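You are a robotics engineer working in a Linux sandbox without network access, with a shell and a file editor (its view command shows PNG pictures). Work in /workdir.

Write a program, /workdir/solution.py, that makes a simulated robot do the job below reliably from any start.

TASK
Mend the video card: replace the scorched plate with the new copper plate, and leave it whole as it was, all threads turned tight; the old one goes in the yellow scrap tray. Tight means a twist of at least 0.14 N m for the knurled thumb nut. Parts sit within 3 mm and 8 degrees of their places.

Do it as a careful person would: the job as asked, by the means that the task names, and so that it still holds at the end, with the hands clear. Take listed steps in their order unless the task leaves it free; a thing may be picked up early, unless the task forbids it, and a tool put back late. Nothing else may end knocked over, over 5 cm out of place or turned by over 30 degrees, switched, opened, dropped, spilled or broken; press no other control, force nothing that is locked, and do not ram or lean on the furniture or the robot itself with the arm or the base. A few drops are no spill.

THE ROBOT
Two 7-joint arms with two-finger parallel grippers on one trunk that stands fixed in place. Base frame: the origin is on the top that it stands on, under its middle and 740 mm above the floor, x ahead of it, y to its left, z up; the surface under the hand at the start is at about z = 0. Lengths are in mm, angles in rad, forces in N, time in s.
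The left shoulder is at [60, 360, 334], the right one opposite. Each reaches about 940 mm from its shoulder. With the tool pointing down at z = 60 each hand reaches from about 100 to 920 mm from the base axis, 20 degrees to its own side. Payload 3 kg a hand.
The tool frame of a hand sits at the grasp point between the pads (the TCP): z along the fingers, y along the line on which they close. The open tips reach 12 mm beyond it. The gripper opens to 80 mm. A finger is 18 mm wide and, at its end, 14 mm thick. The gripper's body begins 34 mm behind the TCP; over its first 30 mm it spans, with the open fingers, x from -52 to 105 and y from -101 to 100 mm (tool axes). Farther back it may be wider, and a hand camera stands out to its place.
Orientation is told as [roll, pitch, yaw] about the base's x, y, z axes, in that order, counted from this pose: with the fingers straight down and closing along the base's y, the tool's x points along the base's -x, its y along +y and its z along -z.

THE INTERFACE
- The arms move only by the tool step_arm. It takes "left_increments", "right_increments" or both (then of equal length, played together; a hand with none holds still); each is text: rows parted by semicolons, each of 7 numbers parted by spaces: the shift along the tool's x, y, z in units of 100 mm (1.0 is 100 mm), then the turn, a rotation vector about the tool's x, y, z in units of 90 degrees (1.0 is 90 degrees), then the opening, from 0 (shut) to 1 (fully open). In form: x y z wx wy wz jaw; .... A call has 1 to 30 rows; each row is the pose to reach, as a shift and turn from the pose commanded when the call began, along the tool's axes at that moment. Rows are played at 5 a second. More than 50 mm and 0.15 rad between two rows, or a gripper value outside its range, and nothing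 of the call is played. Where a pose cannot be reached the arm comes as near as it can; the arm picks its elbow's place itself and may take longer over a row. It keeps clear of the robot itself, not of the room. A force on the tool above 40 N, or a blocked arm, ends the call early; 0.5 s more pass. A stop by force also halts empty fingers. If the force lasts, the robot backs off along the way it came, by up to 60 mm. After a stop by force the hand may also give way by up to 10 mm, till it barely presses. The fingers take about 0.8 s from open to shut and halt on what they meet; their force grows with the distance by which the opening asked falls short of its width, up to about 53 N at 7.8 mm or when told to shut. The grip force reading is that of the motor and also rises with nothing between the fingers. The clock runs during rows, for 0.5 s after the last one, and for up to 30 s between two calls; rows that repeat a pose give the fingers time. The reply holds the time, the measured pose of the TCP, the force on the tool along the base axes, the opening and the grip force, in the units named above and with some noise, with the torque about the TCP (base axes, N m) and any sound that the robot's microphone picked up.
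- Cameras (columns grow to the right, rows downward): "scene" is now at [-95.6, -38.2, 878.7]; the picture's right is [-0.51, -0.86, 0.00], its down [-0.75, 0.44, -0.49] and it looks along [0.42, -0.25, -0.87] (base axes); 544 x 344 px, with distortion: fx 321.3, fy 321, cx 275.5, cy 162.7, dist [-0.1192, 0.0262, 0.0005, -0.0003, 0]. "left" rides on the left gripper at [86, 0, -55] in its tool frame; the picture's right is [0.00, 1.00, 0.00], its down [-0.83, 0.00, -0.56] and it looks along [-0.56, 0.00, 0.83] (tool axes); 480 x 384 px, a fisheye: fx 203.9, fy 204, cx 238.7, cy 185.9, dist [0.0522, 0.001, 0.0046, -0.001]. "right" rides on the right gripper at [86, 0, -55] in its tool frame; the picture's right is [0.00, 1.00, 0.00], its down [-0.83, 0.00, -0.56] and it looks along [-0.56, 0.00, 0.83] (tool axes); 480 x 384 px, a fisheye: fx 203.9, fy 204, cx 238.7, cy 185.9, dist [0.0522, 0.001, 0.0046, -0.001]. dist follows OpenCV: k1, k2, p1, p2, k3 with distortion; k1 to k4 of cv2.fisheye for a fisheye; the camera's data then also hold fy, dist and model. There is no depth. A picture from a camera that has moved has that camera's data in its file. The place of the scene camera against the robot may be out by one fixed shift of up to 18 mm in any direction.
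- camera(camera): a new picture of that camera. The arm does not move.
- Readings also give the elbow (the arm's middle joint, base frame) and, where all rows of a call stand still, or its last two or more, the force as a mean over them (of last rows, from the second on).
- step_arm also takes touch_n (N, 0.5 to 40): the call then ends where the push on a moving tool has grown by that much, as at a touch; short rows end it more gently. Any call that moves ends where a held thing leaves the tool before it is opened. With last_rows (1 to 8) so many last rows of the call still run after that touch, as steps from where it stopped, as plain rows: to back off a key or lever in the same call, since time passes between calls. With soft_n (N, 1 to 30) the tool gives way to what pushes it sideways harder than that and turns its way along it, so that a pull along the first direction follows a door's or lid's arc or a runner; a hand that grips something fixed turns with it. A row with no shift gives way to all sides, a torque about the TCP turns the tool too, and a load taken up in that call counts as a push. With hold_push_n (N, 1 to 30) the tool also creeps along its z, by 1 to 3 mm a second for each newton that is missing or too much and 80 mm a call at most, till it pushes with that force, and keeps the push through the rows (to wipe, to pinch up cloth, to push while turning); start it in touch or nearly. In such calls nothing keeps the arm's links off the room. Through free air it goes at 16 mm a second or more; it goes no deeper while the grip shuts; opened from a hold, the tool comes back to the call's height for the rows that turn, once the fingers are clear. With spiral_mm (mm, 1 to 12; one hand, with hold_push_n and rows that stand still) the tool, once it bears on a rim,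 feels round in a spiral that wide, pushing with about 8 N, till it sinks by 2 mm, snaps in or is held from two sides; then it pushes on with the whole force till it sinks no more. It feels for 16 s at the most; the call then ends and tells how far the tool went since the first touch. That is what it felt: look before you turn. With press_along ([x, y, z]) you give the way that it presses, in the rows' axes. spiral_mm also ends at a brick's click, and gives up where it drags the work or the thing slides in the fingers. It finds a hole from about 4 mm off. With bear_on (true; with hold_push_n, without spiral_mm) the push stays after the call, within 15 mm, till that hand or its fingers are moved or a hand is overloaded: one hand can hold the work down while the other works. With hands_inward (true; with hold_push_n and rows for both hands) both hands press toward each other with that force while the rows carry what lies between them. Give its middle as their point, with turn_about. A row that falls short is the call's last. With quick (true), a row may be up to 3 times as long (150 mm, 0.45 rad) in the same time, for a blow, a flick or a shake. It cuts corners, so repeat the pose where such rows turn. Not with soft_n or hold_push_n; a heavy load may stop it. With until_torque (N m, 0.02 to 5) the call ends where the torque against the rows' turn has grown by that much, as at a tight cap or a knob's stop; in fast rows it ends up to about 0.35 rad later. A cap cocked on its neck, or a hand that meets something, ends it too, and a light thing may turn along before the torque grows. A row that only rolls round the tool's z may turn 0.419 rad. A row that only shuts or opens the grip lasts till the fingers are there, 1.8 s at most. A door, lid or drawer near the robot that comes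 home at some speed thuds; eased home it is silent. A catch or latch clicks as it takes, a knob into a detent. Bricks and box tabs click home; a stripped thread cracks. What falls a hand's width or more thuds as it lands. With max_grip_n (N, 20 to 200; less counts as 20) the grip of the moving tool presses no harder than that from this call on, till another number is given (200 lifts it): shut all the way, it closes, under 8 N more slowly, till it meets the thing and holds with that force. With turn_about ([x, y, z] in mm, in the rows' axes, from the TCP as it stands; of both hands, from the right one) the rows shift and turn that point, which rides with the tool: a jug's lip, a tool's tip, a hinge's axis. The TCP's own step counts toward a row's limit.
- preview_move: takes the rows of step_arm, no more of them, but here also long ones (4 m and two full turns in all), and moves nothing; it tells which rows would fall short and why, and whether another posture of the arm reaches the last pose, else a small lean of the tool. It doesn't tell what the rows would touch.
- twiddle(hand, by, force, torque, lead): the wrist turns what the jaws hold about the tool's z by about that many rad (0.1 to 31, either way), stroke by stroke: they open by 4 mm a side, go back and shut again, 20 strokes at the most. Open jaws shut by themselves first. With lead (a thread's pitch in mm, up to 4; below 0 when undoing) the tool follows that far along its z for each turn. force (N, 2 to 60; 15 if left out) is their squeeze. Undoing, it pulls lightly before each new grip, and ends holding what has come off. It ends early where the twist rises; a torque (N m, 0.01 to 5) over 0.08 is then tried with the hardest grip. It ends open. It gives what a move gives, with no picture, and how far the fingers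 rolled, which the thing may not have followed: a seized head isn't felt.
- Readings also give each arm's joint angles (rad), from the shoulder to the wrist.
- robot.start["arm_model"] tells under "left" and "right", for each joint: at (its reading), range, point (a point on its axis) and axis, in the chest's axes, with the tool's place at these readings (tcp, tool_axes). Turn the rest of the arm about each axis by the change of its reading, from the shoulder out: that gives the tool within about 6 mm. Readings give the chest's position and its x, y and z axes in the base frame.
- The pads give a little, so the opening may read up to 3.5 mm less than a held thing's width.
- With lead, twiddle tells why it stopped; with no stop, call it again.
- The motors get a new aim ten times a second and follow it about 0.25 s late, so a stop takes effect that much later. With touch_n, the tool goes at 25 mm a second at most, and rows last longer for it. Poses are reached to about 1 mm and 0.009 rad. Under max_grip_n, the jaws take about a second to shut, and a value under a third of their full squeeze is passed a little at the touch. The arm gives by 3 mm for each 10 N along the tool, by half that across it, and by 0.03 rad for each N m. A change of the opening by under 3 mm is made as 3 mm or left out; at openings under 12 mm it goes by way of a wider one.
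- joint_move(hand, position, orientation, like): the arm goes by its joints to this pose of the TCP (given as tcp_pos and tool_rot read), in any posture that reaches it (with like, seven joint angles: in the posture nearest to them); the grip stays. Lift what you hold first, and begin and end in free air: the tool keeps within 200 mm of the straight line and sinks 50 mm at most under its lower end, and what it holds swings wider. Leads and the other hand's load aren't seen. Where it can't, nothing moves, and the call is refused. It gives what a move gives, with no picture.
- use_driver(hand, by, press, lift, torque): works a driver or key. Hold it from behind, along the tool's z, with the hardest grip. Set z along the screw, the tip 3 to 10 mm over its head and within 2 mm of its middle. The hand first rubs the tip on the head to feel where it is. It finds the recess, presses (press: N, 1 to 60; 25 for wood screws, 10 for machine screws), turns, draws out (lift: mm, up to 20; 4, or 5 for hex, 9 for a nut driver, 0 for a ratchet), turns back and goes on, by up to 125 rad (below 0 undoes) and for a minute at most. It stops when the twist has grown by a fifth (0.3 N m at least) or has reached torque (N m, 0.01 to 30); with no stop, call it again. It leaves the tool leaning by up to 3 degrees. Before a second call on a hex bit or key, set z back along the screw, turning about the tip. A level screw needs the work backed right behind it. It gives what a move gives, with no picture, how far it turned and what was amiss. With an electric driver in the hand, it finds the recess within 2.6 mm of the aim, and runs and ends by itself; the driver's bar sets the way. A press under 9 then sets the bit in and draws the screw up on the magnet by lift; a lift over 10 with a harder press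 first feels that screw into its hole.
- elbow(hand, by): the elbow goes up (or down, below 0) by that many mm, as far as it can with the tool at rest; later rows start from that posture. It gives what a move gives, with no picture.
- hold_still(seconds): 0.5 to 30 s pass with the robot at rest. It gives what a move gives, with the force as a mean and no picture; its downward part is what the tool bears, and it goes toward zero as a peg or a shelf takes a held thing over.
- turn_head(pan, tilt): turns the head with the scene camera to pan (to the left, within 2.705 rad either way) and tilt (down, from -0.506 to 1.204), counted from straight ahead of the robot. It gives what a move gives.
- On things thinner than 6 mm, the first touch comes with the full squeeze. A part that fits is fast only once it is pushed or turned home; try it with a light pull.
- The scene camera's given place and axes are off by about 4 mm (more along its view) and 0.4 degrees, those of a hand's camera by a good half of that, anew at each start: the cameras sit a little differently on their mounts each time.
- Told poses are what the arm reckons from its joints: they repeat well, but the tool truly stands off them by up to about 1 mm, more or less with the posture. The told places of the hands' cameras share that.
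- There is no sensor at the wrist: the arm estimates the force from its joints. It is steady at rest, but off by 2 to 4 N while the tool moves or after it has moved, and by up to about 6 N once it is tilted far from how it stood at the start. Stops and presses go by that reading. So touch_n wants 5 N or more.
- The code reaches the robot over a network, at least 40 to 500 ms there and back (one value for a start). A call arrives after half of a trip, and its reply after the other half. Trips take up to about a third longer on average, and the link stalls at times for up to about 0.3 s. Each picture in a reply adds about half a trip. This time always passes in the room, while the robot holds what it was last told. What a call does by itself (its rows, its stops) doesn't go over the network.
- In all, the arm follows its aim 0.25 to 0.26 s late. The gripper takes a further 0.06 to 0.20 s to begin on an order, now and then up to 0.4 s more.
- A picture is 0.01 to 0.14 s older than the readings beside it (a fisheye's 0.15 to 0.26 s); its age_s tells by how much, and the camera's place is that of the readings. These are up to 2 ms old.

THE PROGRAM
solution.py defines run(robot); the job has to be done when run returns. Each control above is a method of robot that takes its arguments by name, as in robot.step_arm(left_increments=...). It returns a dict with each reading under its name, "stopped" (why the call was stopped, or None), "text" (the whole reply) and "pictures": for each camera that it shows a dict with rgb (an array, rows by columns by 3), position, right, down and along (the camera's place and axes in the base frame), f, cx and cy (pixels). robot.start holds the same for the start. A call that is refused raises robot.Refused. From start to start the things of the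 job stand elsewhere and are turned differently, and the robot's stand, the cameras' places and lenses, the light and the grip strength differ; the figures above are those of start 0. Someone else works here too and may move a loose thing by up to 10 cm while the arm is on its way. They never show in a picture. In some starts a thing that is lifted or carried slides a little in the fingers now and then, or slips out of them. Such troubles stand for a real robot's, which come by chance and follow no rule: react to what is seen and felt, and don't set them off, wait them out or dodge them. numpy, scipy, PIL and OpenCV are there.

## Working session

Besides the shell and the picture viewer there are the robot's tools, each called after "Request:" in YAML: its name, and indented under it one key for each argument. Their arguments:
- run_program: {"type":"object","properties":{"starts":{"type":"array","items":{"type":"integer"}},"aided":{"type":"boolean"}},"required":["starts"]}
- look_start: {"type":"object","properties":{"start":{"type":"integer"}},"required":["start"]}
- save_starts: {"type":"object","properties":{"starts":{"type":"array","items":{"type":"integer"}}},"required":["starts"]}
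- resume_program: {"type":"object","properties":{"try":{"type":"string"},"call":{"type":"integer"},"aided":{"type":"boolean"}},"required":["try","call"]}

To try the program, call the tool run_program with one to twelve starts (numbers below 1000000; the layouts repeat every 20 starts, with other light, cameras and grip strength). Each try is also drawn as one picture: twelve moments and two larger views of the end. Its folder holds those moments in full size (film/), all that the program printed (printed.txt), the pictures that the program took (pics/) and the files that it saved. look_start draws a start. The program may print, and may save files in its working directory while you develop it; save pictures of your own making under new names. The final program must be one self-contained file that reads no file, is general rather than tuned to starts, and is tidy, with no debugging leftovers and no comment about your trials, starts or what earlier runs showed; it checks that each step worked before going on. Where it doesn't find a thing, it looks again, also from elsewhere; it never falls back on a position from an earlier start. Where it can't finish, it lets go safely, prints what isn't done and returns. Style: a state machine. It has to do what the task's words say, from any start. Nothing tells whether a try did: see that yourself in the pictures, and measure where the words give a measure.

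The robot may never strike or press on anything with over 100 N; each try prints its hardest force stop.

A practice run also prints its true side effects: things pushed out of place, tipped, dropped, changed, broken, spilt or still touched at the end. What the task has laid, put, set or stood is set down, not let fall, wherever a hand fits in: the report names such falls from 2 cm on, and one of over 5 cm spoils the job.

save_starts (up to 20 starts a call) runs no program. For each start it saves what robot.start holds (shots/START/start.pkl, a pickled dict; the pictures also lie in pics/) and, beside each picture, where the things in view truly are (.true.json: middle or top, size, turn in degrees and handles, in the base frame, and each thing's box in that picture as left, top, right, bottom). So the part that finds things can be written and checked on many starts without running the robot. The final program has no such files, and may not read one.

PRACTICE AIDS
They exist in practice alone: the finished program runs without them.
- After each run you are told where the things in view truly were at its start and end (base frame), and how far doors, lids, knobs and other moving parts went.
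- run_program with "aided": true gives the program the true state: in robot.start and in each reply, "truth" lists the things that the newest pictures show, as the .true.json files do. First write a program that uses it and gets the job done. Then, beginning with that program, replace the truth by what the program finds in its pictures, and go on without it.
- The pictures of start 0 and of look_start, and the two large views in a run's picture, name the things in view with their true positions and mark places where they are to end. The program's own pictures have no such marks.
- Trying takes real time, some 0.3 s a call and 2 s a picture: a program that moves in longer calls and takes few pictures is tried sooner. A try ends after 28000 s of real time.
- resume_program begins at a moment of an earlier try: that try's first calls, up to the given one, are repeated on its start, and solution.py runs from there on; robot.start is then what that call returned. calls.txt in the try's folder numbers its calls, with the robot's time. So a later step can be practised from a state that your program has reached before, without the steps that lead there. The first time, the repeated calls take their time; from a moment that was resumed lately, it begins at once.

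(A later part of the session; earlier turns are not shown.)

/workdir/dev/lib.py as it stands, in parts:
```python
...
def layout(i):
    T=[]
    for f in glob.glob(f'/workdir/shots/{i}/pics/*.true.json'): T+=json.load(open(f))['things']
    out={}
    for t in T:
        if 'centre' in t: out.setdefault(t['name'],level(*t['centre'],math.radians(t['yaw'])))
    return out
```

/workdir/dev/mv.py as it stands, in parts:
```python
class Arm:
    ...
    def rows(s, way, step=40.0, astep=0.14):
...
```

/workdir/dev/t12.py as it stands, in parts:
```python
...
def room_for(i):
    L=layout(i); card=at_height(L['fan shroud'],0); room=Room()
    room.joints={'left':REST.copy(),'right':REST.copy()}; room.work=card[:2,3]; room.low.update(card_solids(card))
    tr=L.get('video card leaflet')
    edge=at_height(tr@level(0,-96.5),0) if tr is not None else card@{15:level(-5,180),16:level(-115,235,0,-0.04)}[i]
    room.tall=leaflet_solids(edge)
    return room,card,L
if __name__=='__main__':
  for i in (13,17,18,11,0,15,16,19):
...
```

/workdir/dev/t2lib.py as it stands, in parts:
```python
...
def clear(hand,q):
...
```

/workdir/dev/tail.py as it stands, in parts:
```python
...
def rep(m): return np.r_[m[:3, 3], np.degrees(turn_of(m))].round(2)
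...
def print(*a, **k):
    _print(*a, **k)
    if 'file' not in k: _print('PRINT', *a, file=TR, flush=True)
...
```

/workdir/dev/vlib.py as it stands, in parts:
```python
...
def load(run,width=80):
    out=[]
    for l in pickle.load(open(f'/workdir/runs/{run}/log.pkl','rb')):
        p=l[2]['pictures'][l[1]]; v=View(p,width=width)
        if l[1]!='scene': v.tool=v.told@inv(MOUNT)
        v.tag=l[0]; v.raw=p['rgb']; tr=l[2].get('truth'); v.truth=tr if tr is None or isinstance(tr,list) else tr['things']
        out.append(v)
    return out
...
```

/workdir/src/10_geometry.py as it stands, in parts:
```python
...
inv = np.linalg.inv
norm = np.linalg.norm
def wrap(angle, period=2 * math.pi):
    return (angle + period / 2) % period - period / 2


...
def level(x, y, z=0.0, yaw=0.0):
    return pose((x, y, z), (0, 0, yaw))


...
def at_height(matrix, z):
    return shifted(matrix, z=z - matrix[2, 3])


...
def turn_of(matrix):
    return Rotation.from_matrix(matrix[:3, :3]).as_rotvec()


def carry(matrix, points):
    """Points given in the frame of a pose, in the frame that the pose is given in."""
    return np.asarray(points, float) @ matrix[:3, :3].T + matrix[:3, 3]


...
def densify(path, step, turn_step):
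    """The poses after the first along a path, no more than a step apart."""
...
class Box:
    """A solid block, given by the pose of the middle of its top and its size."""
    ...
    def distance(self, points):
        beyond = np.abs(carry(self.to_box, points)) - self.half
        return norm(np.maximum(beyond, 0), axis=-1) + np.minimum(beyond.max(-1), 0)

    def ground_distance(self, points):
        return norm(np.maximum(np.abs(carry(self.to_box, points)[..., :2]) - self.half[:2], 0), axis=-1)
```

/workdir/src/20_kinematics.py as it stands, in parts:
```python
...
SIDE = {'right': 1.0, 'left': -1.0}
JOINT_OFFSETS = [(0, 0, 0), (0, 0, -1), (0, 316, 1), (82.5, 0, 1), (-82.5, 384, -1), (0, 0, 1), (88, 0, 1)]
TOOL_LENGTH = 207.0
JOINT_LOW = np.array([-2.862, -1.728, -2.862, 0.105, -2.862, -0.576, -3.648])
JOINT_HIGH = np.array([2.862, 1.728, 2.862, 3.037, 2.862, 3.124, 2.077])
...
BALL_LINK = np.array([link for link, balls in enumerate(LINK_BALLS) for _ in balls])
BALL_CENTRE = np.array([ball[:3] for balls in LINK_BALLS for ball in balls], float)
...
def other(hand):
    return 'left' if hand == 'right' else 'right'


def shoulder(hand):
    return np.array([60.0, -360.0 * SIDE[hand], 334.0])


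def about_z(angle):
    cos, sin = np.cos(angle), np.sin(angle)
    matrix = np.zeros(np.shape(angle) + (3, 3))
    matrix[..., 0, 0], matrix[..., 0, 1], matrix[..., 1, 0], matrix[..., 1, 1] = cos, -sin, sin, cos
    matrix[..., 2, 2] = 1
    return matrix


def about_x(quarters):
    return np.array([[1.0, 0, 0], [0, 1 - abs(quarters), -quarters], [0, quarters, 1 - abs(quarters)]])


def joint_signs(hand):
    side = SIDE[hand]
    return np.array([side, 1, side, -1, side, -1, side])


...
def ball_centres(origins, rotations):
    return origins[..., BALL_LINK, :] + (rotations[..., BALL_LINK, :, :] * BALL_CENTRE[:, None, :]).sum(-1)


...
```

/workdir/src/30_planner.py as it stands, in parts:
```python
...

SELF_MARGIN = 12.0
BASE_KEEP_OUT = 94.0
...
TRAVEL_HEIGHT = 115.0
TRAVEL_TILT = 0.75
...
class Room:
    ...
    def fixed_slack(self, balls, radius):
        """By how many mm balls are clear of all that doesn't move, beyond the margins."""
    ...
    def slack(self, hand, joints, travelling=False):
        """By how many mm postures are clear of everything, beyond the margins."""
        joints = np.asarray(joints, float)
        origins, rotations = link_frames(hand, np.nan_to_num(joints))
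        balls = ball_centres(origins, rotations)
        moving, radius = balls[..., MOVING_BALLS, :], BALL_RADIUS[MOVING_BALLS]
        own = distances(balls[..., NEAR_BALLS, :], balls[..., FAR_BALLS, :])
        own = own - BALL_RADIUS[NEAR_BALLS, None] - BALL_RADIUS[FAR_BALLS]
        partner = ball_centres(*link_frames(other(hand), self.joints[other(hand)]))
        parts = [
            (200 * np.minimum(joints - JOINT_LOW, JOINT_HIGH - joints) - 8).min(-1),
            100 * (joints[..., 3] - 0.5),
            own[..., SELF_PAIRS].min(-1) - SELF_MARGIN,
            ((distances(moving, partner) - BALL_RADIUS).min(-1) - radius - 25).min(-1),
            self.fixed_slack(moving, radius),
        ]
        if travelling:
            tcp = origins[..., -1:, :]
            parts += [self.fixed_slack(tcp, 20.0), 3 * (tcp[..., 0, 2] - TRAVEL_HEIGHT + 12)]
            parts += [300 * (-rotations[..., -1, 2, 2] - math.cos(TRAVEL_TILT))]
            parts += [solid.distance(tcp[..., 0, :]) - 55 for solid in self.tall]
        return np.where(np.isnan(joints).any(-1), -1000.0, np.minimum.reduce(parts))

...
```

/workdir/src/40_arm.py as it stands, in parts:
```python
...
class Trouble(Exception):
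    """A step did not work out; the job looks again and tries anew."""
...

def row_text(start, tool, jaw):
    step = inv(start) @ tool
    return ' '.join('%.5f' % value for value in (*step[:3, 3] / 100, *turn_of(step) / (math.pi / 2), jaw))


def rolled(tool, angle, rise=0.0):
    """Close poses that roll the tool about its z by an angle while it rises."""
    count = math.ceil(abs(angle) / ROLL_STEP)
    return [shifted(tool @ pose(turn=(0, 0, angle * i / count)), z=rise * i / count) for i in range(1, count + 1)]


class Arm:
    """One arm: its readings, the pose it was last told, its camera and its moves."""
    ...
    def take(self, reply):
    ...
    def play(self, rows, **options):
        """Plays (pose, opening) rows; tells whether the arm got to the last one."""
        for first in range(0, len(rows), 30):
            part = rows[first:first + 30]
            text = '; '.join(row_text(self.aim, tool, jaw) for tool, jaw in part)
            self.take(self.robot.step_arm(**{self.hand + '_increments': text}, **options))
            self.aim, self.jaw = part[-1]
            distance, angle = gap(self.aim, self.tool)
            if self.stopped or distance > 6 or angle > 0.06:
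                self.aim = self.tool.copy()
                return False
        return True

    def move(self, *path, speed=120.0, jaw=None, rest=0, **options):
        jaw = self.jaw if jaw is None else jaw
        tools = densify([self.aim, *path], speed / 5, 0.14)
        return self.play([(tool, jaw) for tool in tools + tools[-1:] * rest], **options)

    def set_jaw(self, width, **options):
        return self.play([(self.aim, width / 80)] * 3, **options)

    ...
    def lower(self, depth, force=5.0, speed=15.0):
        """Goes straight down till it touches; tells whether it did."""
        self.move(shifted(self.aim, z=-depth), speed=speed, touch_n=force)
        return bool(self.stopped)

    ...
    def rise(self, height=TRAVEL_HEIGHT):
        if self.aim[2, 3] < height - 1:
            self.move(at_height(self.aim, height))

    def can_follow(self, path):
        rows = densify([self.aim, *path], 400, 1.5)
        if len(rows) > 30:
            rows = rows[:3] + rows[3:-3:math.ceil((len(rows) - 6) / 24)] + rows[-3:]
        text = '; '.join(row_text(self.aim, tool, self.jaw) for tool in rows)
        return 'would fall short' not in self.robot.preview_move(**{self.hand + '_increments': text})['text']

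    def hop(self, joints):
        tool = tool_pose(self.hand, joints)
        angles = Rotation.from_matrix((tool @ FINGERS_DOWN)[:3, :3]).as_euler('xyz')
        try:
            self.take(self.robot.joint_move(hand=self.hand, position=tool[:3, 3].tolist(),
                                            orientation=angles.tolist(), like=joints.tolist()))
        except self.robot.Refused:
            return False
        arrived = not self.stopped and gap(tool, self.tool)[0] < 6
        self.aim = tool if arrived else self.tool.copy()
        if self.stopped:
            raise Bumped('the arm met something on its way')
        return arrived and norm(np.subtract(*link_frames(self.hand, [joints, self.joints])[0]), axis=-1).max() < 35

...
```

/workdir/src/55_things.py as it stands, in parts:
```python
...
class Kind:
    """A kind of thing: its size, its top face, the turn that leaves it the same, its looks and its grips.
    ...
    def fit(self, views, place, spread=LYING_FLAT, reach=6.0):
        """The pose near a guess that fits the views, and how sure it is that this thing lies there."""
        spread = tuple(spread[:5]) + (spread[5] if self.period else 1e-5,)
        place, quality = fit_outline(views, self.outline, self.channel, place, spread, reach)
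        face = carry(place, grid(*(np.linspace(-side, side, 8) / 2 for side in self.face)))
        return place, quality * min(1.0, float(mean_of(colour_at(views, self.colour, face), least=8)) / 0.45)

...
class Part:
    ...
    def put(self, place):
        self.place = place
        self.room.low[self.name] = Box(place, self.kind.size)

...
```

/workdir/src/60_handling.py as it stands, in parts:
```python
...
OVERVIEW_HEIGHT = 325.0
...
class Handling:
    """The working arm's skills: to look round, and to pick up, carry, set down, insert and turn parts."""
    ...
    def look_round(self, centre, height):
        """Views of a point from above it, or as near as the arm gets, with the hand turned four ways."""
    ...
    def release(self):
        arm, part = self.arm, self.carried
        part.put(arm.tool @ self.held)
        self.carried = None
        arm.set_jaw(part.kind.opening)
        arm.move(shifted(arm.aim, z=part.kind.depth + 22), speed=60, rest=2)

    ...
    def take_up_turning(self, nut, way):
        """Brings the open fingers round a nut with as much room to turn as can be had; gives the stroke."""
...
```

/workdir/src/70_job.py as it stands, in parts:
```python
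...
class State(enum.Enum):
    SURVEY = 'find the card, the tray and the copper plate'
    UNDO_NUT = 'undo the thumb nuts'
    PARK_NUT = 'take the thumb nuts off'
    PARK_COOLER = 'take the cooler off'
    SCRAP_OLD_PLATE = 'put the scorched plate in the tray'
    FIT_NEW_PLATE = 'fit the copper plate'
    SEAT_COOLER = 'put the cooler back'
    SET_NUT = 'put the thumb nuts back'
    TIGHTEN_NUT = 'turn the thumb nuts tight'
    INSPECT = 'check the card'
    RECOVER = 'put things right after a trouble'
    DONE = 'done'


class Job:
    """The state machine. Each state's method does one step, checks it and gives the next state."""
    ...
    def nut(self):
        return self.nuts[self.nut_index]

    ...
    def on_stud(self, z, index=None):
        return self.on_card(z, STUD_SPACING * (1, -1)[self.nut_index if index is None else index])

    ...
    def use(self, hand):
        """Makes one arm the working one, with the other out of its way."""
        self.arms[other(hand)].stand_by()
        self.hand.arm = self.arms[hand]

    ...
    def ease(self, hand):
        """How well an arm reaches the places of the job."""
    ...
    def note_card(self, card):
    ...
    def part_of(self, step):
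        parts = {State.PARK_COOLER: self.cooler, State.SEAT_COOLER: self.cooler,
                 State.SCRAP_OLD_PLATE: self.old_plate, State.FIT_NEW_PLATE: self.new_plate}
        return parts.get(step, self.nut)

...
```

```bash
cd /workdir && python3 - <<'E'
s=open('src/20_kinematics.py').read()
old=s[s.index("def joint_signs(hand)"):]
new='''def mirrored(hand, matrix):
    """The left arm is the right one's mirror image: turns a pose of the one into that of the other."""
    mirror = np.diag([1.0, SIDE[hand], 1.0, 1.0])
    return mirror @ matrix @ mirror


def link_frames(joints):
    """Origins and axes of the right arm's seven links and its tool, for any array of postures."""
    angles = np.asarray(joints, float) * JOINT_SIGNS + [0, 0, 0, 0, 0, math.pi, math.pi]
    origin = np.broadcast_to(shoulder('right'), angles.shape[:-1] + (3,))
    rotation = np.eye(3)
    origins, rotations = [], []
    for index, (across, along, quarters) in enumerate(JOINT_OFFSETS):
        origin = origin + rotation @ np.array([across, -along * quarters, 0.0])
        rotation = rotation @ about_x(quarters) @ about_z(angles[..., index])
        origins.append(origin)
        rotations.append(rotation)
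    origins.append(origin + rotation[..., 2] * TOOL_LENGTH)
    return np.stack(origins, -2), np.stack(rotations + [rotation], -3)


def tool_pose(hand, joints):
    origins, rotations = link_frames(joints)
    matrix = level(*origins[-1])
    matrix[:3, :3] = rotations[-1]
    return mirrored(hand, matrix)


def arm_shape(hand, joints):
    """The centres of an arm's balls, its TCP and the downward part of its tool's z."""
    origins, rotations = link_frames(joints)
    balls = origins[..., BALL_LINK, :] + (rotations[..., BALL_LINK, :, :] * BALL_CENTRE[:, None, :]).sum(-1)
    side = (1, SIDE[hand], 1)
    return balls * side, origins[..., -1, :] * side, -rotations[..., -1, 2, 2]


def postures_at(hand, tool, wrist_step=0.04):
    """The arm's postures that give a tool pose, swept over the last joint's range."""
    tool = mirrored(hand, tool)
    q7 = np.arange(JOINT_LOW[6], JOINT_HIGH[6], wrist_step)
    wrist = tool[:3, :3] @ about_z(-q7 - math.pi) @ about_x(-1)
    wrist_point = tool[:3, 3] - tool[:3, 2] * TOOL_LENGTH - 88 * wrist[..., 0]
    back = np.einsum('nij,ni->nj', wrist, shoulder('right') - wrist_point)
    upper, fore = math.hypot(316, 82.5), math.hypot(384, 82.5)
    cosine = (upper ** 2 + fore ** 2 - (back * back).sum(-1)) / (2 * upper * fore)
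    q4 = math.pi + math.atan2(82.5, 316) + math.atan2(82.5, 384) - np.arccos(np.clip(cosine, -1, 1))
    across = 82.5 - 82.5 * np.cos(q4) + 316 * np.sin(q4)
    along = -384 - 316 * np.cos(q4) - 82.5 * np.sin(q4)
    sine = back[:, 2] / across
    exists = (np.abs(cosine) < 1) & (np.abs(sine) < 1)
    first = np.arcsin(np.clip(sine, -1, 1))
    found = []
    for q5 in (first, wrap(math.pi - first)):
        q6 = np.arctan2(along, across * np.cos(q5)) - np.arctan2(back[:, 1], back[:, 0])
        rest = wrist @ about_z(-q6) @ about_x(-1) @ about_z(-q5) @ about_x(1) @ about_z(q4) @ about_x(-1)
        q2 = np.arccos(np.clip(rest[:, 2, 2], -1, 1))
        for sign in (1, -1):
            q1 = np.arctan2(sign * rest[:, 1, 2], sign * rest[:, 0, 2])
            q3 = np.arctan2(sign * rest[:, 2, 1], -sign * rest[:, 2, 0])
            bend = wrap(math.pi - q6 - 1.27) + 1.27
            found.append(np.stack([q1, sign * q2, q3, q4, q5, bend, q7], -1)[exists])
    found = np.concatenate(found)
    return found[((found > JOINT_LOW) & (found < JOINT_HIGH)).all(-1)]


def follow(hand, postures, tools):
    """How postures go on along close tool poses with the least joint motion; nan where they can't."""
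    joints = np.array(postures, float)
    course = []
    for tool in mirrored(hand, np.array(tools)):
        for _ in range(2):
            origins, rotations = link_frames(joints)
            twist = tool[:3, :3] @ rotations[:, -1].transpose(0, 2, 1)
            turn = (twist[:, [2, 0, 1], [1, 2, 0]] - twist[:, [1, 2, 0], [2, 0, 1]]) / 2
            error = np.concatenate([(tool[:3, 3] - origins[:, -1]) / 1000, turn], -1)
            axes = rotations[:, :7, :, 2] * JOINT_SIGNS[:, None]
            jacobian = np.concatenate([np.cross(axes, origins[:, -1:] - origins[:, :7]) / 1000, axes], -1)
            square = jacobian.transpose(0, 2, 1) @ jacobian + 1e-5 * np.eye(6)
            joints = joints + (jacobian @ np.linalg.solve(square, error[..., None]))[..., 0]
        course.append(np.where(norm(error[:, :3], axis=-1, keepdims=True) < 0.008, joints, np.nan))
    return np.stack(course, 1)


'''
s=s.replace(old,new).replace("TOOL_LENGTH = 207.0\n","JOINT_SIGNS = np.array([1, 1, 1, -1, 1, -1, 1])\nTOOL_LENGTH = 207.0\n")
open('src/20_kinematics.py','w').write(s)
s=open('src/30_planner.py').read()
s=s.replace("SELF_MARGIN = 12.0","SELF_MARGIN = 19.0")
s=s.replace('''        origins, rotations = link_frames(hand, np.nan_to_num(joints))
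        balls = ball_centres(origins, rotations)
''','''        balls, tcp, down = arm_shape(hand, np.nan_to_num(joints))
''')
s=s.replace("partner = ball_centres(*link_frames(other(hand), self.joints[other(hand)]))","partner = arm_shape(other(hand), self.joints[other(hand)])[0]")
s=s.replace('''            tcp = origins[..., -1:, :]
            parts += [self.fixed_slack(tcp, 20.0), 3 * (tcp[..., 0, 2] - TRAVEL_HEIGHT + 12)]
            parts += [300 * (-rotations[..., -1, 2, 2] - math.cos(TRAVEL_TILT))]
            parts += [solid.distance(tcp[..., 0, :]) - 55 for solid in self.tall]
''','''            parts += [self.fixed_slack(tcp[..., None, :], 20.0), 3 * (tcp[..., 2] - TRAVEL_HEIGHT + 12)]
            parts += [300 * (down - math.cos(TRAVEL_TILT))] + [solid.distance(tcp) - 55 for solid in self.tall]
''')
open('src/30_planner.py','w').write(s)
s=open('src/40_arm.py').read()
s=s.replace("norm(np.subtract(*link_frames(self.hand, [joints, self.joints])[0]), axis=-1).max() < 35","norm(np.subtract(*link_frames([joints, self.joints])[0]), axis=-1).max() < 35")
old=s[s.index("def row_text("):s.index("def rolled(")]
new='''def rows_text(start, rows):
    """(pose, opening) rows as the robot takes them, with turns that count on past a half turn."""
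    lines, before = [], np.zeros(3)
    for tool, jaw in rows:
        step = inv(start) @ tool
        turn = turn_of(step)
        axis = turn / max(norm(turn), 1e-9)
        before = min((turn, turn - 2 * math.pi * axis), key=lambda choice: norm(choice - before))
        lines.append(' '.join('%.5f' % value for value in (*step[:3, 3] / 100, *before / (math.pi / 2), jaw)))
    return '; '.join(lines)


'''
s=s.replace(old,new)
s=s.replace('''            text = '; '.join(row_text(self.aim, tool, jaw) for tool, jaw in part)
            self.take(self.robot.step_arm(**{self.hand + '_increments': text}, **options))
''','''            self.take(self.robot.step_arm(**{self.hand + '_increments': rows_text(self.aim, part)}, **options))
''')
s=s.replace("text = '; '.join(row_text(self.aim, tool, self.jaw) for tool in rows)","text = rows_text(self.aim, [(tool, self.jaw) for tool in rows])")
s=s.replace("return self.play([(self.aim, width / 80)] * 3, **options)","return self.play([(self.aim, min(1.0, width / 80))] * 3, **options)")
open('src/40_arm.py','w').write(s)
E
cat > dev/dry.py <<'E'
"""Offline dry run of the planning for a layout."""
exec(open('/workdir/dev/t12.py').read().split("if __name__")[0])
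class Bot:
    class Refused(Exception): pass
    def __init__(s,i): s.start=pickle.load(open(f'/workdir/shots/{i}/start.pkl','rb'))
OUT=[]
def say(*a): OUT.append(' '.join(str(x) for x in a))
def fam(q): return ('F+' if q[4]>1.7 else 'F-' if q[4]<-1.7 else 'n')
def play(self,rows,**o):
    tools=densify([self.tool]+[t for t,_ in rows],30,0.3)
    c=follow(self.hand,[self.joints],tools)[0]
    self.minslack=min(getattr(self,'minslack',99),self.room.slack(self.hand,c).min())
    if np.isnan(c[-1]).any(): raise Trouble('follow failed')
    self.joints=self.room.joints[self.hand]=c[-1]; self.aim,self.jaw=rows[-1]; self.tool=self.aim.copy(); self.stopped=None
    return True
def hop(self,q):
    self.joints=self.room.joints[self.hand]=q; self.aim=tool_pose(self.hand,q); self.tool=self.aim.copy(); self.hops=getattr(self,'hops',0)+1; return True
Arm.play,Arm.hop,Arm.can_follow,Arm.look=play,hop,(lambda s,p:True),(lambda s:None)
Kind.fit=lambda s,v,p,*a,**k:(p,1.0)
Handling.holds=lambda s,k:True
Handling.slide=lambda s:0.0
def set_down(s,t): s.arm.move(t@inv(s.held)); s.release()
def insert(s,t,*a): s.arm.move(t@inv(s.held)); return True
Handling.set_down,Handling.insert=set_down,insert
def make(i,force=None):
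    room,card,L=room_for(i); job=Job(Bot(i)); R=job.room
    def colour(views,c,points):
        p=carry(inv(card),points); m=(p[...,0]>-310)&(p[...,0]<360)&(p[...,1]>-75)&(p[...,1]<195)
        m&=np.min([s.ground_distance(points) for s in room.tall[:1]+[Box(card,(262,86,1)),Box(tray,(104,104,1)),Box(L['copper plate']@level(39,0),(150,70,1))]],0)>0
        m&=norm(points[...,:2],axis=-1)>55
        return m[None]*1.0
    globals()['colour_at']=colour
    tray=card@level(288,121,24)
    def survey():
        for arm in job.arms.values(): arm.rise(345)
        job.use(min(SIDE,key=lambda h:norm(card[:3,3]-shoulder(h))))
        job.hand.look_round(card[:3,3],OVERVIEW_HEIGHT)
        R.tall=room.tall; job.tray.put(tray); job.new_plate.put(at_height(L['copper plate'],19)); job.note_card(card)
        e={h:round(job.ease(h),1) for h in SIDE}; best=force or max(SIDE,key=e.get); say(e)
        if best!=job.arm.hand: job.use(best); job.hand.look_round(card[:3,3],OVERVIEW_HEIGHT)
        say('low views',len(job.hand.look_round(card[:3,3],TRAVEL_HEIGHT+5)))
        return State.UNDO_NUT
    def undo():
        say('stroke %.1f'%job.hand.take_up_turning(job.nut,-1)); job.nut.put(at_height(job.nut.place,81)); return State.PARK_NUT
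    def tighten():
        say('stroke %.1f'%job.hand.take_up_turning(job.nut,1)); job.nut.put(job.on_stud(76))
        job.nut_index-=1
        return State.SET_NUT if job.nut_index==0 else State.DONE
    job.survey,job.undo_nut,job.tighten_nut=survey,undo,tighten
    return job,card
def dry(i,force=None,until=None,verbose=True):
    job,card=make(i,force); state=State.SURVEY; short=[]
    while state is not State.DONE and state is not until:
        t0=time.time(); OUT.clear(); name=state.name+str(job.nut_index)*('NUT' in state.name); part=job.part_of(state)
        for a in job.arms.values(): a.hops=0; a.minslack=99
        try: state=getattr(job,state.name.lower())()
        except Trouble as e:
            print(i,job.arm.hand,name,'TROUBLE',e,*OUT,'%.0fs'%(time.time()-t0)); break
        line='%s %s hops %d slack %.0f %.0fs'%(name,fam(job.arm.joints),job.arm.hops,job.arm.minslack,time.time()-t0)
        if verbose: print(i,job.arm.hand,line,*OUT,rep(inv(card)@part.place)[[0,1,5]].round() if 'PARK' in name else '',flush=True)
        short.append('%s/%d/%.0f/%.0fs'%(fam(job.arm.joints),job.arm.hops,job.arm.minslack,time.time()-t0))
    if not verbose: print(i,job.arm.hand,state.name,*short,flush=True)
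    return job,card
if __name__=='__main__' and sys.argv[0].endswith('dry.py'):
    for a in sys.argv[1].split(','):
        dry(int(a.rstrip('lr')),{'l':'left','r':'right'}.get(a[-1]),verbose=len(sys.argv)>2)
E
export OMP_NUM_THREADS=1; (python3 dev/dry.py 0,13,15,4 v > tmp/a.txt 2>&1 & python3 dev/dry.py 5,19,16,18,4r v > tmp/b.txt 2>&1; wait); cat tmp/a.txt tmp/b.txt
```

```text
0 right SURVEY F+ hops 17 slack 2 1s {'right': -1.5, 'left': -18.3} low views 4 
0 right UNDO_NUT0 TROUBLE the arm found no way 0s
13 right SURVEY F+ hops 17 slack 15 1s {'right': -2.8, 'left': -36.1} low views 4 
13 right UNDO_NUT0 F+ hops 2 slack 10 3s stroke -1.6 
13 right PARK_NUT0 TROUBLE there is no free place on the mat 0s
15 right SURVEY F- hops 24 slack 11 9s {'right': -3.7, 'left': -4.7} low views 2 
15 right UNDO_NUT0 TROUBLE the arm found no way 0s
4 left SURVEY F+ hops 15 slack 11 1s {'right': -2.7, 'left': -2.2} low views 4 
4 left UNDO_NUT0 F+ hops 2 slack 15 2s stroke -1.6 
4 left PARK_NUT0 F+ hops 3 slack 4 8s [-180.    0.   30.]
4 left UNDO_NUT1 n hops 3 slack 2 2s stroke -4.7 
4 left PARK_NUT1 n hops 2 slack 2 6s [-170.  110.   -0.]
4 left PARK_COOLER F+ hops 4 slack 17 2s [-270.   30.   90.]
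4 left SCRAP_OLD_PLATE TROUBLE the arm found no way 2s
5 left SURVEY n hops 13 slack 23 1s {'right': -1.1, 'left': -0.5} low views 4 
5 left UNDO_NUT0 n hops 4 slack 25 1s stroke -4.7 
5 left PARK_NUT0 n hops 1 slack 15 1s [240. -10.   0.]
5 left UNDO_NUT1 F+ hops 6 slack 20 2s stroke -1.6 
5 left PARK_NUT1 F+ hops 1 slack 14 3s [-230.  130.   30.]
5 left PARK_COOLER n hops 7 slack 14 1s [ 10. 140.   0.]
5 left SCRAP_OLD_PLATE n hops 1 slack 16 2s 
5 left FIT_NEW_PLATE n hops 3 slack 16 2s 
5 left SEAT_COOLER n hops 2 slack 19 1s 
5 left SET_NUT1 F+ hops 5 slack 17 1s 
5 left TIGHTEN_NUT1 F- hops 11 slack 17 3s stroke 1.6 
5 left SET_NUT0 n hops 5 slack 18 1s 
5 left TIGHTEN_NUT0 n hops 1 slack 25 1s stroke 4.7 
19 right SURVEY n hops 12 slack 27 1s {'right': 0.1, 'left': -0.6} low views 4 
19 right UNDO_NUT0 F+ hops 5 slack 17 2s stroke -1.6 
19 right PARK_NUT0 TROUBLE the arm found no way 13s
16 right SURVEY F+ hops 14 slack 16 1s {'right': -2.0, 'left': -2.6} low views 4 
16 right UNDO_NUT0 F+ hops 2 slack 7 0s stroke -0.8 
16 right PARK_NUT0 TROUBLE there is no place for the cooler 0s
18 right SURVEY F+ hops 17 slack 16 5s {'right': -2.3, 'left': -22.9} low views 4 
18 right UNDO_NUT0 TROUBLE the arm found no way 0s
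4 right SURVEY n hops 22 slack 13 1s {'right': -2.7, 'left': -2.2} low views 4 
4 right UNDO_NUT0 n hops 1 slack 47 1s stroke -4.7 
4 right PARK_NUT0 TROUBLE there is no place for the cooler 4s
```

```bash
cd /workdir && ls -la . src dev && wc -l src/* && cat src/10_geometry.py src/20_kinematics.py
```

```text
.:
total 116
drwxr-xr-x 10 agent agent  4096 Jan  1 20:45 .
drwxr-xr-x 22 root  root   4096 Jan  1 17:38 ..
drwxr-xr-x  2 agent agent  4096 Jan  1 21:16 __pycache__
drwxr-xr-x  2 agent agent  4096 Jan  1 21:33 dev
drwxr-xr-x  2 agent agent  4096 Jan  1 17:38 pics
drwxr-xr-x 39 agent agent  4096 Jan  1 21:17 runs
drwxr-xr-x 22 agent agent  4096 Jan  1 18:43 shots
-rw-r--r--  1 agent agent 76006 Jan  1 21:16 solution.py
drwxr-xr-x  2 agent agent  4096 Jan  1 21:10 src
drwxr-xr-x  3 agent agent  4096 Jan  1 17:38 start0
drwxr-xr-x  4 agent agent  4096 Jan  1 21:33 tmp

dev:
total 204
drwxr-xr-x  2 agent agent 4096 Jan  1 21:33 .
drwxr-xr-x 10 agent agent 4096 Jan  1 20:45 ..
-rw-r--r--  1 agent agent 2175 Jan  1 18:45 base.py
-rwxr-xr-x  1 agent agent  238 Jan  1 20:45 build.sh
-rw-r--r--  1 agent agent 1081 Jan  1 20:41 c1.py
-rw-r--r--  1 agent agent 4016 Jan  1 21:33 dry.py
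-rw-r--r--  1 agent agent  952 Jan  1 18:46 ex1.py
-rw-r--r--  1 agent agent  925 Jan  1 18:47 ex2.py
-rw-r--r--  1 agent agent 1707 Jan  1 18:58 ex3.py
-rw-r--r--  1 agent agent 3523 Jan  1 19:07 ex4.py
-rw-r--r--  1 agent agent 1810 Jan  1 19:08 ex5.py
-rw-r--r--  1 agent agent 2266 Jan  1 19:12 ex6.py
-rw-r--r--  1 agent agent 1898 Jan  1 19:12 exlib.py
-rw-r--r--  1 agent agent  863 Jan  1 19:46 f1.py
-rw-r--r--  1 agent agent 3567 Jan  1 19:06 kin.py
-rw-r--r--  1 agent agent 1189 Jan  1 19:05 kin_fit.py
-rw-r--r--  1 agent agent  727 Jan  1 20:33 l1.py
-rw-r--r--  1 agent agent  530 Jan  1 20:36 l2.py
-rw-r--r--  1 agent agent  489 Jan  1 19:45 lib.py
-rw-r--r--  1 agent agent  755 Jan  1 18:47 mont.py
-rw-r--r--  1 agent agent 2727 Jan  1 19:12 mv.py
-rw-r--r--  1 agent agent   56 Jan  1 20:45 only_survey.py
-rw-r--r--  1 agent agent  987 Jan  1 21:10 rl.py
-rw-r--r--  1 agent agent  799 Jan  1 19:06 t1.py
-rw-r--r--  1 agent agent  793 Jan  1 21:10 t10.py
-rw-r--r--  1 agent agent 1000 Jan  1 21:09 t11.py
-rw-r--r--  1 agent agent 1275 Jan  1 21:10 t12.py
-rw-r--r--  1 agent agent 1733 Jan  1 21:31 t13.py
-rw-r--r--  1 agent agent  702 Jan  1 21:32 t14.py
-rw-r--r--  1 agent agent 2283 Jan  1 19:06 t2.py
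-rw-r--r--  1 agent agent 1294 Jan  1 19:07 t2lib.py
-rw-r--r--  1 agent agent 1222 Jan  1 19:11 t3.py
-rw-r--r--  1 agent agent  636 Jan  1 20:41 t4.py
-rw-r--r--  1 agent agent  792 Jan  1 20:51 t5.py
-rw-r--r--  1 agent agent  845 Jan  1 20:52 t6.py
-rw-r--r--  1 agent agent  673 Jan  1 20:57 t7.py
-rw-r--r--  1 agent agent  509 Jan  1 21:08 t8.py
-rw-r--r--  1 agent agent 1160 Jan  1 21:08 t9.py
-rw-r--r--  1 agent agent 5070 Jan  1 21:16 tail.py
-rwxr-xr-x  1 agent agent  199 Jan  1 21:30 tr.sh
-rw-r--r--  1 agent agent 2913 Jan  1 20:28 v1.py
-rw-r--r--  1 agent agent 1071 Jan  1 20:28 v2.py
-rw-r--r--  1 agent agent  444 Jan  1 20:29 v3.py
-rw-r--r--  1 agent agent 1382 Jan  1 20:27 vlib.py
-rw-r--r--  1 agent agent 5144 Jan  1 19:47 x7.py
-rw-r--r--  1 agent agent 1922 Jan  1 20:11 x8.py
-rw-r--r--  1 agent agent 3784 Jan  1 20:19 x9.py
-rw-r--r--  1 agent agent 1256 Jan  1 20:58 x_hops.py
-rw-r--r--  1 agent agent 3084 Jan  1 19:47 xlib.py

src:
total 88
drwxr-xr-x  2 agent agent  4096 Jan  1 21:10 .
drwxr-xr-x 10 agent agent  4096 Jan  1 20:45 ..
-rw-r--r--  1 agent agent  2854 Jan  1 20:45 10_geometry.py
-rw-r--r--  1 agent agent  6381 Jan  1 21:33 20_kinematics.py
-rw-r--r--  1 agent agent  9886 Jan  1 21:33 30_planner.py
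-rw-r--r--  1 agent agent  7340 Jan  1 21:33 40_arm.py
-rw-r--r--  1 agent agent 10812 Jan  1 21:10 50_vision.py
-rw-r--r--  1 agent agent  8109 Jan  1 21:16 55_things.py
-rw-r--r--  1 agent agent 10139 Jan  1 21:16 60_handling.py
-rw-r--r--  1 agent agent 15974 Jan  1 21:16 70_job.py
  102 src/10_geometry.py
  130 src/20_kinematics.py
  188 src/30_planner.py
  167 src/40_arm.py
  233 src/50_vision.py
  159 src/55_things.py
  212 src/60_handling.py
  376 src/70_job.py
 1567 total
"""Mends a video card: swaps the scorched plate under its cooler for the new copper plate.

Lengths are in mm, angles in rad, forces in N. A pose is a 4 x 4 matrix in the base frame.
"""
import copy
import enum
import itertools
import math

import cv2
import numpy as np
from scipy.sparse.csgraph import dijkstra
from scipy.spatial.transform import Rotation

# ----------------------------------------------------------------------------- geometry

FINGERS_DOWN = np.diag([-1.0, 1.0, -1.0, 1.0])
inv = np.linalg.inv
norm = np.linalg.norm


def wrap(angle, period=2 * math.pi):
    return (angle + period / 2) % period - period / 2


def pose(position=(0, 0, 0), turn=(0, 0, 0)):
    matrix = np.eye(4)
    matrix[:3, :3] = Rotation.from_rotvec(np.asarray(turn, float)).as_matrix()
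    matrix[:3, 3] = position
    return matrix


def level(x, y, z=0.0, yaw=0.0):
    return pose((x, y, z), (0, 0, yaw))


def shifted(matrix, x=0.0, y=0.0, z=0.0):
    return level(x, y, z) @ matrix


def at_height(matrix, z):
    return shifted(matrix, z=z - matrix[2, 3])


def yaw_of(matrix):
    return math.atan2(matrix[1, 0], matrix[0, 0])


def tilt_of(matrix):
    return math.acos(min(1.0, abs(matrix[2, 2])))


def turn_of(matrix):
    return Rotation.from_matrix(matrix[:3, :3]).as_rotvec()


def carry(matrix, points):
    """Points given in the frame of a pose, in the frame that the pose is given in."""
    return np.asarray(points, float) @ matrix[:3, :3].T + matrix[:3, 3]


def gap(a, b):
    """Distance and angle between two poses."""
    between = inv(a) @ b
    return norm(between[:3, 3]), norm(turn_of(between))


def blend(a, b, share):
    between = inv(a) @ b
    return a @ pose(between[:3, 3] * share, turn_of(between) * share)


def densify(path, step, turn_step):
    """The poses after the first along a path, no more than a step apart."""
    poses = []
    for a, b in zip(path, path[1:]):
        distance, angle = gap(a, b)
        count = max(1, math.ceil(distance / step - 1e-6), math.ceil(angle / turn_step - 1e-6))
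        poses += [blend(a, b, i / count) for i in range(1, count + 1)]
    return poses


def grid(xs, ys, z=0.0):
    return np.stack(np.broadcast_arrays(*np.meshgrid(xs, ys), z), -1)


class Box:
    """A solid block, given by the pose of the middle of its top and its size."""

    def __init__(self, top, size):
        self.half = np.array(size, float) / 2
        self.to_box = inv(top @ level(0, 0, -self.half[2]))
        self.top = top[2, 3] + np.abs(top[2, :2]) @ self.half[:2]

    def distance(self, points):
        beyond = np.abs(carry(self.to_box, points)) - self.half
        return norm(np.maximum(beyond, 0), axis=-1) + np.minimum(beyond.max(-1), 0)

    def ground_distance(self, points):
        return norm(np.maximum(np.abs(carry(self.to_box, points)[..., :2]) - self.half[:2], 0), axis=-1)


# ----------------------------------------------------------------------------- the robot's shape

SIDE = {'right': 1.0, 'left': -1.0}
JOINT_OFFSETS = [(0, 0, 0), (0, 0, -1), (0, 316, 1), (82.5, 0, 1), (-82.5, 384, -1), (0, 0, 1), (88, 0, 1)]
JOINT_SIGNS = np.array([1, 1, 1, -1, 1, -1, 1])
TOOL_LENGTH = 207.0
JOINT_LOW = np.array([-2.862, -1.728, -2.862, 0.105, -2.862, -0.576, -3.648])
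JOINT_HIGH = np.array([2.862, 1.728, 2.862, 3.037, 2.862, 3.124, 2.077])

# Balls (x, y, z, radius) that cover each link in its own frame; the last frame is the tool's.
LINK_BALLS = [
    [(0, -80, 0, 58), (0, -30, 0, 60), (0, -10, -60, 58), (0, 0, -120, 58), (0, 0, -170, 58)],
    [(0, 0, 30, 60), (0, 0, 80, 58), (0, -60, 15, 58), (0, -120, 0, 58), (0, -170, 0, 58)],
    [(0, 0, -60, 55), (0, 0, -100, 58), (40, 25, -35, 55), (82, 60, 0, 55), (82, 20, 0, 55)],
    [(0, 0, 20, 55), (0, 0, 60, 55), (-40, 35, 25, 55), (-82, 95, 0, 58), (-82, 60, 0, 55)],
    [(0, 0, -220, 58), (0, 45, -180, 48), (0, 75, -135, 35), (0, 85, -95, 35), (0, 90, -55, 38),
     (0, 55, 0, 50), (0, 80, 0, 50)],
    [(0, 0, 0, 50), (0, 0, -15, 48), (45, 15, 0, 50), (88, 35, 0, 48), (88, -10, 0, 48)],
    [],
    [(0, 0, -130, 46), (87, 0, -63, 22), (70, 0, -90, 18), (45, 0, -115, 22)]
    + [(0, y, z, 31) for y in (-72, -36, 0, 36, 72) for z in (-82, -65)],
]
BALL_LINK = np.array([link for link, balls in enumerate(LINK_BALLS) for _ in balls])
BALL_CENTRE = np.array([ball[:3] for balls in LINK_BALLS for ball in balls], float)
BALL_RADIUS = np.array([ball[3] for balls in LINK_BALLS for ball in balls], float)


def other(hand):
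    return 'left' if hand == 'right' else 'right'


def shoulder(hand):
    return np.array([60.0, -360.0 * SIDE[hand], 334.0])


def about_z(angle):
    cos, sin = np.cos(angle), np.sin(angle)
    matrix = np.zeros(np.shape(angle) + (3, 3))
    matrix[..., 0, 0], matrix[..., 0, 1], matrix[..., 1, 0], matrix[..., 1, 1] = cos, -sin, sin, cos
    matrix[..., 2, 2] = 1
    return matrix


def about_x(quarters):
    return np.array([[1.0, 0, 0], [0, 1 - abs(quarters), -quarters], [0, quarters, 1 - abs(quarters)]])


def mirrored(hand, matrix):
    """The left arm is the right one's mirror image: turns a pose of the one into that of the other."""
    mirror = np.diag([1.0, SIDE[hand], 1.0, 1.0])
    return mirror @ matrix @ mirror


def link_frames(joints):
    """Origins and axes of the right arm's seven links and its tool, for any array of postures."""
    angles = np.asarray(joints, float) * JOINT_SIGNS + [0, 0, 0, 0, 0, math.pi, math.pi]
    origin = np.broadcast_to(shoulder('right'), angles.shape[:-1] + (3,))
    rotation = np.eye(3)
    origins, rotations = [], []
    for index, (across, along, quarters) in enumerate(JOINT_OFFSETS):
        origin = origin + rotation @ np.array([across, -along * quarters, 0.0])
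        rotation = rotation @ about_x(quarters) @ about_z(angles[..., index])
        origins.append(origin)
        rotations.append(rotation)
    origins.append(origin + rotation[..., 2] * TOOL_LENGTH)
    return np.stack(origins, -2), np.stack(rotations + [rotation], -3)


def tool_pose(hand, joints):
    origins, rotations = link_frames(joints)
    matrix = level(*origins[-1])
    matrix[:3, :3] = rotations[-1]
    return mirrored(hand, matrix)


def arm_shape(hand, joints):
    """The centres of an arm's balls, its TCP and the downward part of its tool's z."""
    origins, rotations = link_frames(joints)
    balls = origins[..., BALL_LINK, :] + (rotations[..., BALL_LINK, :, :] * BALL_CENTRE[:, None, :]).sum(-1)
    side = (1, SIDE[hand], 1)
    return balls * side, origins[..., -1, :] * side, -rotations[..., -1, 2, 2]


def postures_at(hand, tool, wrist_step=0.04):
    """The arm's postures that give a tool pose, swept over the last joint's range."""
    tool = mirrored(hand, tool)
    q7 = np.arange(JOINT_LOW[6], JOINT_HIGH[6], wrist_step)
    wrist = tool[:3, :3] @ about_z(-q7 - math.pi) @ about_x(-1)
    wrist_point = tool[:3, 3] - tool[:3, 2] * TOOL_LENGTH - 88 * wrist[..., 0]
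    back = np.einsum('nij,ni->nj', wrist, shoulder('right') - wrist_point)
    upper, fore = math.hypot(316, 82.5), math.hypot(384, 82.5)
    cosine = (upper ** 2 + fore ** 2 - (back * back).sum(-1)) / (2 * upper * fore)
    q4 = math.pi + math.atan2(82.5, 316) + math.atan2(82.5, 384) - np.arccos(np.clip(cosine, -1, 1))
    across = 82.5 - 82.5 * np.cos(q4) + 316 * np.sin(q4)
    along = -384 - 316 * np.cos(q4) - 82.5 * np.sin(q4)
    sine = back[:, 2] / across
    exists = (np.abs(cosine) < 1) & (np.abs(sine) < 1)
    first = np.arcsin(np.clip(sine, -1, 1))
    found = []
    for q5 in (first, wrap(math.pi - first)):
        q6 = np.arctan2(along, across * np.cos(q5)) - np.arctan2(back[:, 1], back[:, 0])
        rest = wrist @ about_z(-q6) @ about_x(-1) @ about_z(-q5) @ about_x(1) @ about_z(q4) @ about_x(-1)
        q2 = np.arccos(np.clip(rest[:, 2, 2], -1, 1))
        for sign in (1, -1):
            q1 = np.arctan2(sign * rest[:, 1, 2], sign * rest[:, 0, 2])
            q3 = np.arctan2(sign * rest[:, 2, 1], -sign * rest[:, 2, 0])
            bend = wrap(math.pi - q6 - 1.27) + 1.27
            found.append(np.stack([q1, sign * q2, q3, q4, q5, bend, q7], -1)[exists])
    found = np.concatenate(found)
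    return found[((found > JOINT_LOW) & (found < JOINT_HIGH)).all(-1)]


def follow(hand, postures, tools):
    """How postures go on along close tool poses with the least joint motion; nan where they can't."""
    joints = np.array(postures, float)
    course = []
    for tool in mirrored(hand, np.array(tools)):
        for _ in range(2):
            origins, rotations = link_frames(joints)
            twist = tool[:3, :3] @ rotations[:, -1].transpose(0, 2, 1)
            turn = (twist[:, [2, 0, 1], [1, 2, 0]] - twist[:, [1, 2, 0], [2, 0, 1]]) / 2
            error = np.concatenate([(tool[:3, 3] - origins[:, -1]) / 1000, turn], -1)
            axes = rotations[:, :7, :, 2] * JOINT_SIGNS[:, None]
            jacobian = np.concatenate([np.cross(axes, origins[:, -1:] - origins[:, :7]) / 1000, axes], -1)
            square = jacobian.transpose(0, 2, 1) @ jacobian + 1e-5 * np.eye(6)
            joints = joints + (jacobian @ np.linalg.solve(square, error[..., None]))[..., 0]
        course.append(np.where(norm(error[:, :3], axis=-1, keepdims=True) < 0.008, joints, np.nan))
    return np.stack(course, 1)
```

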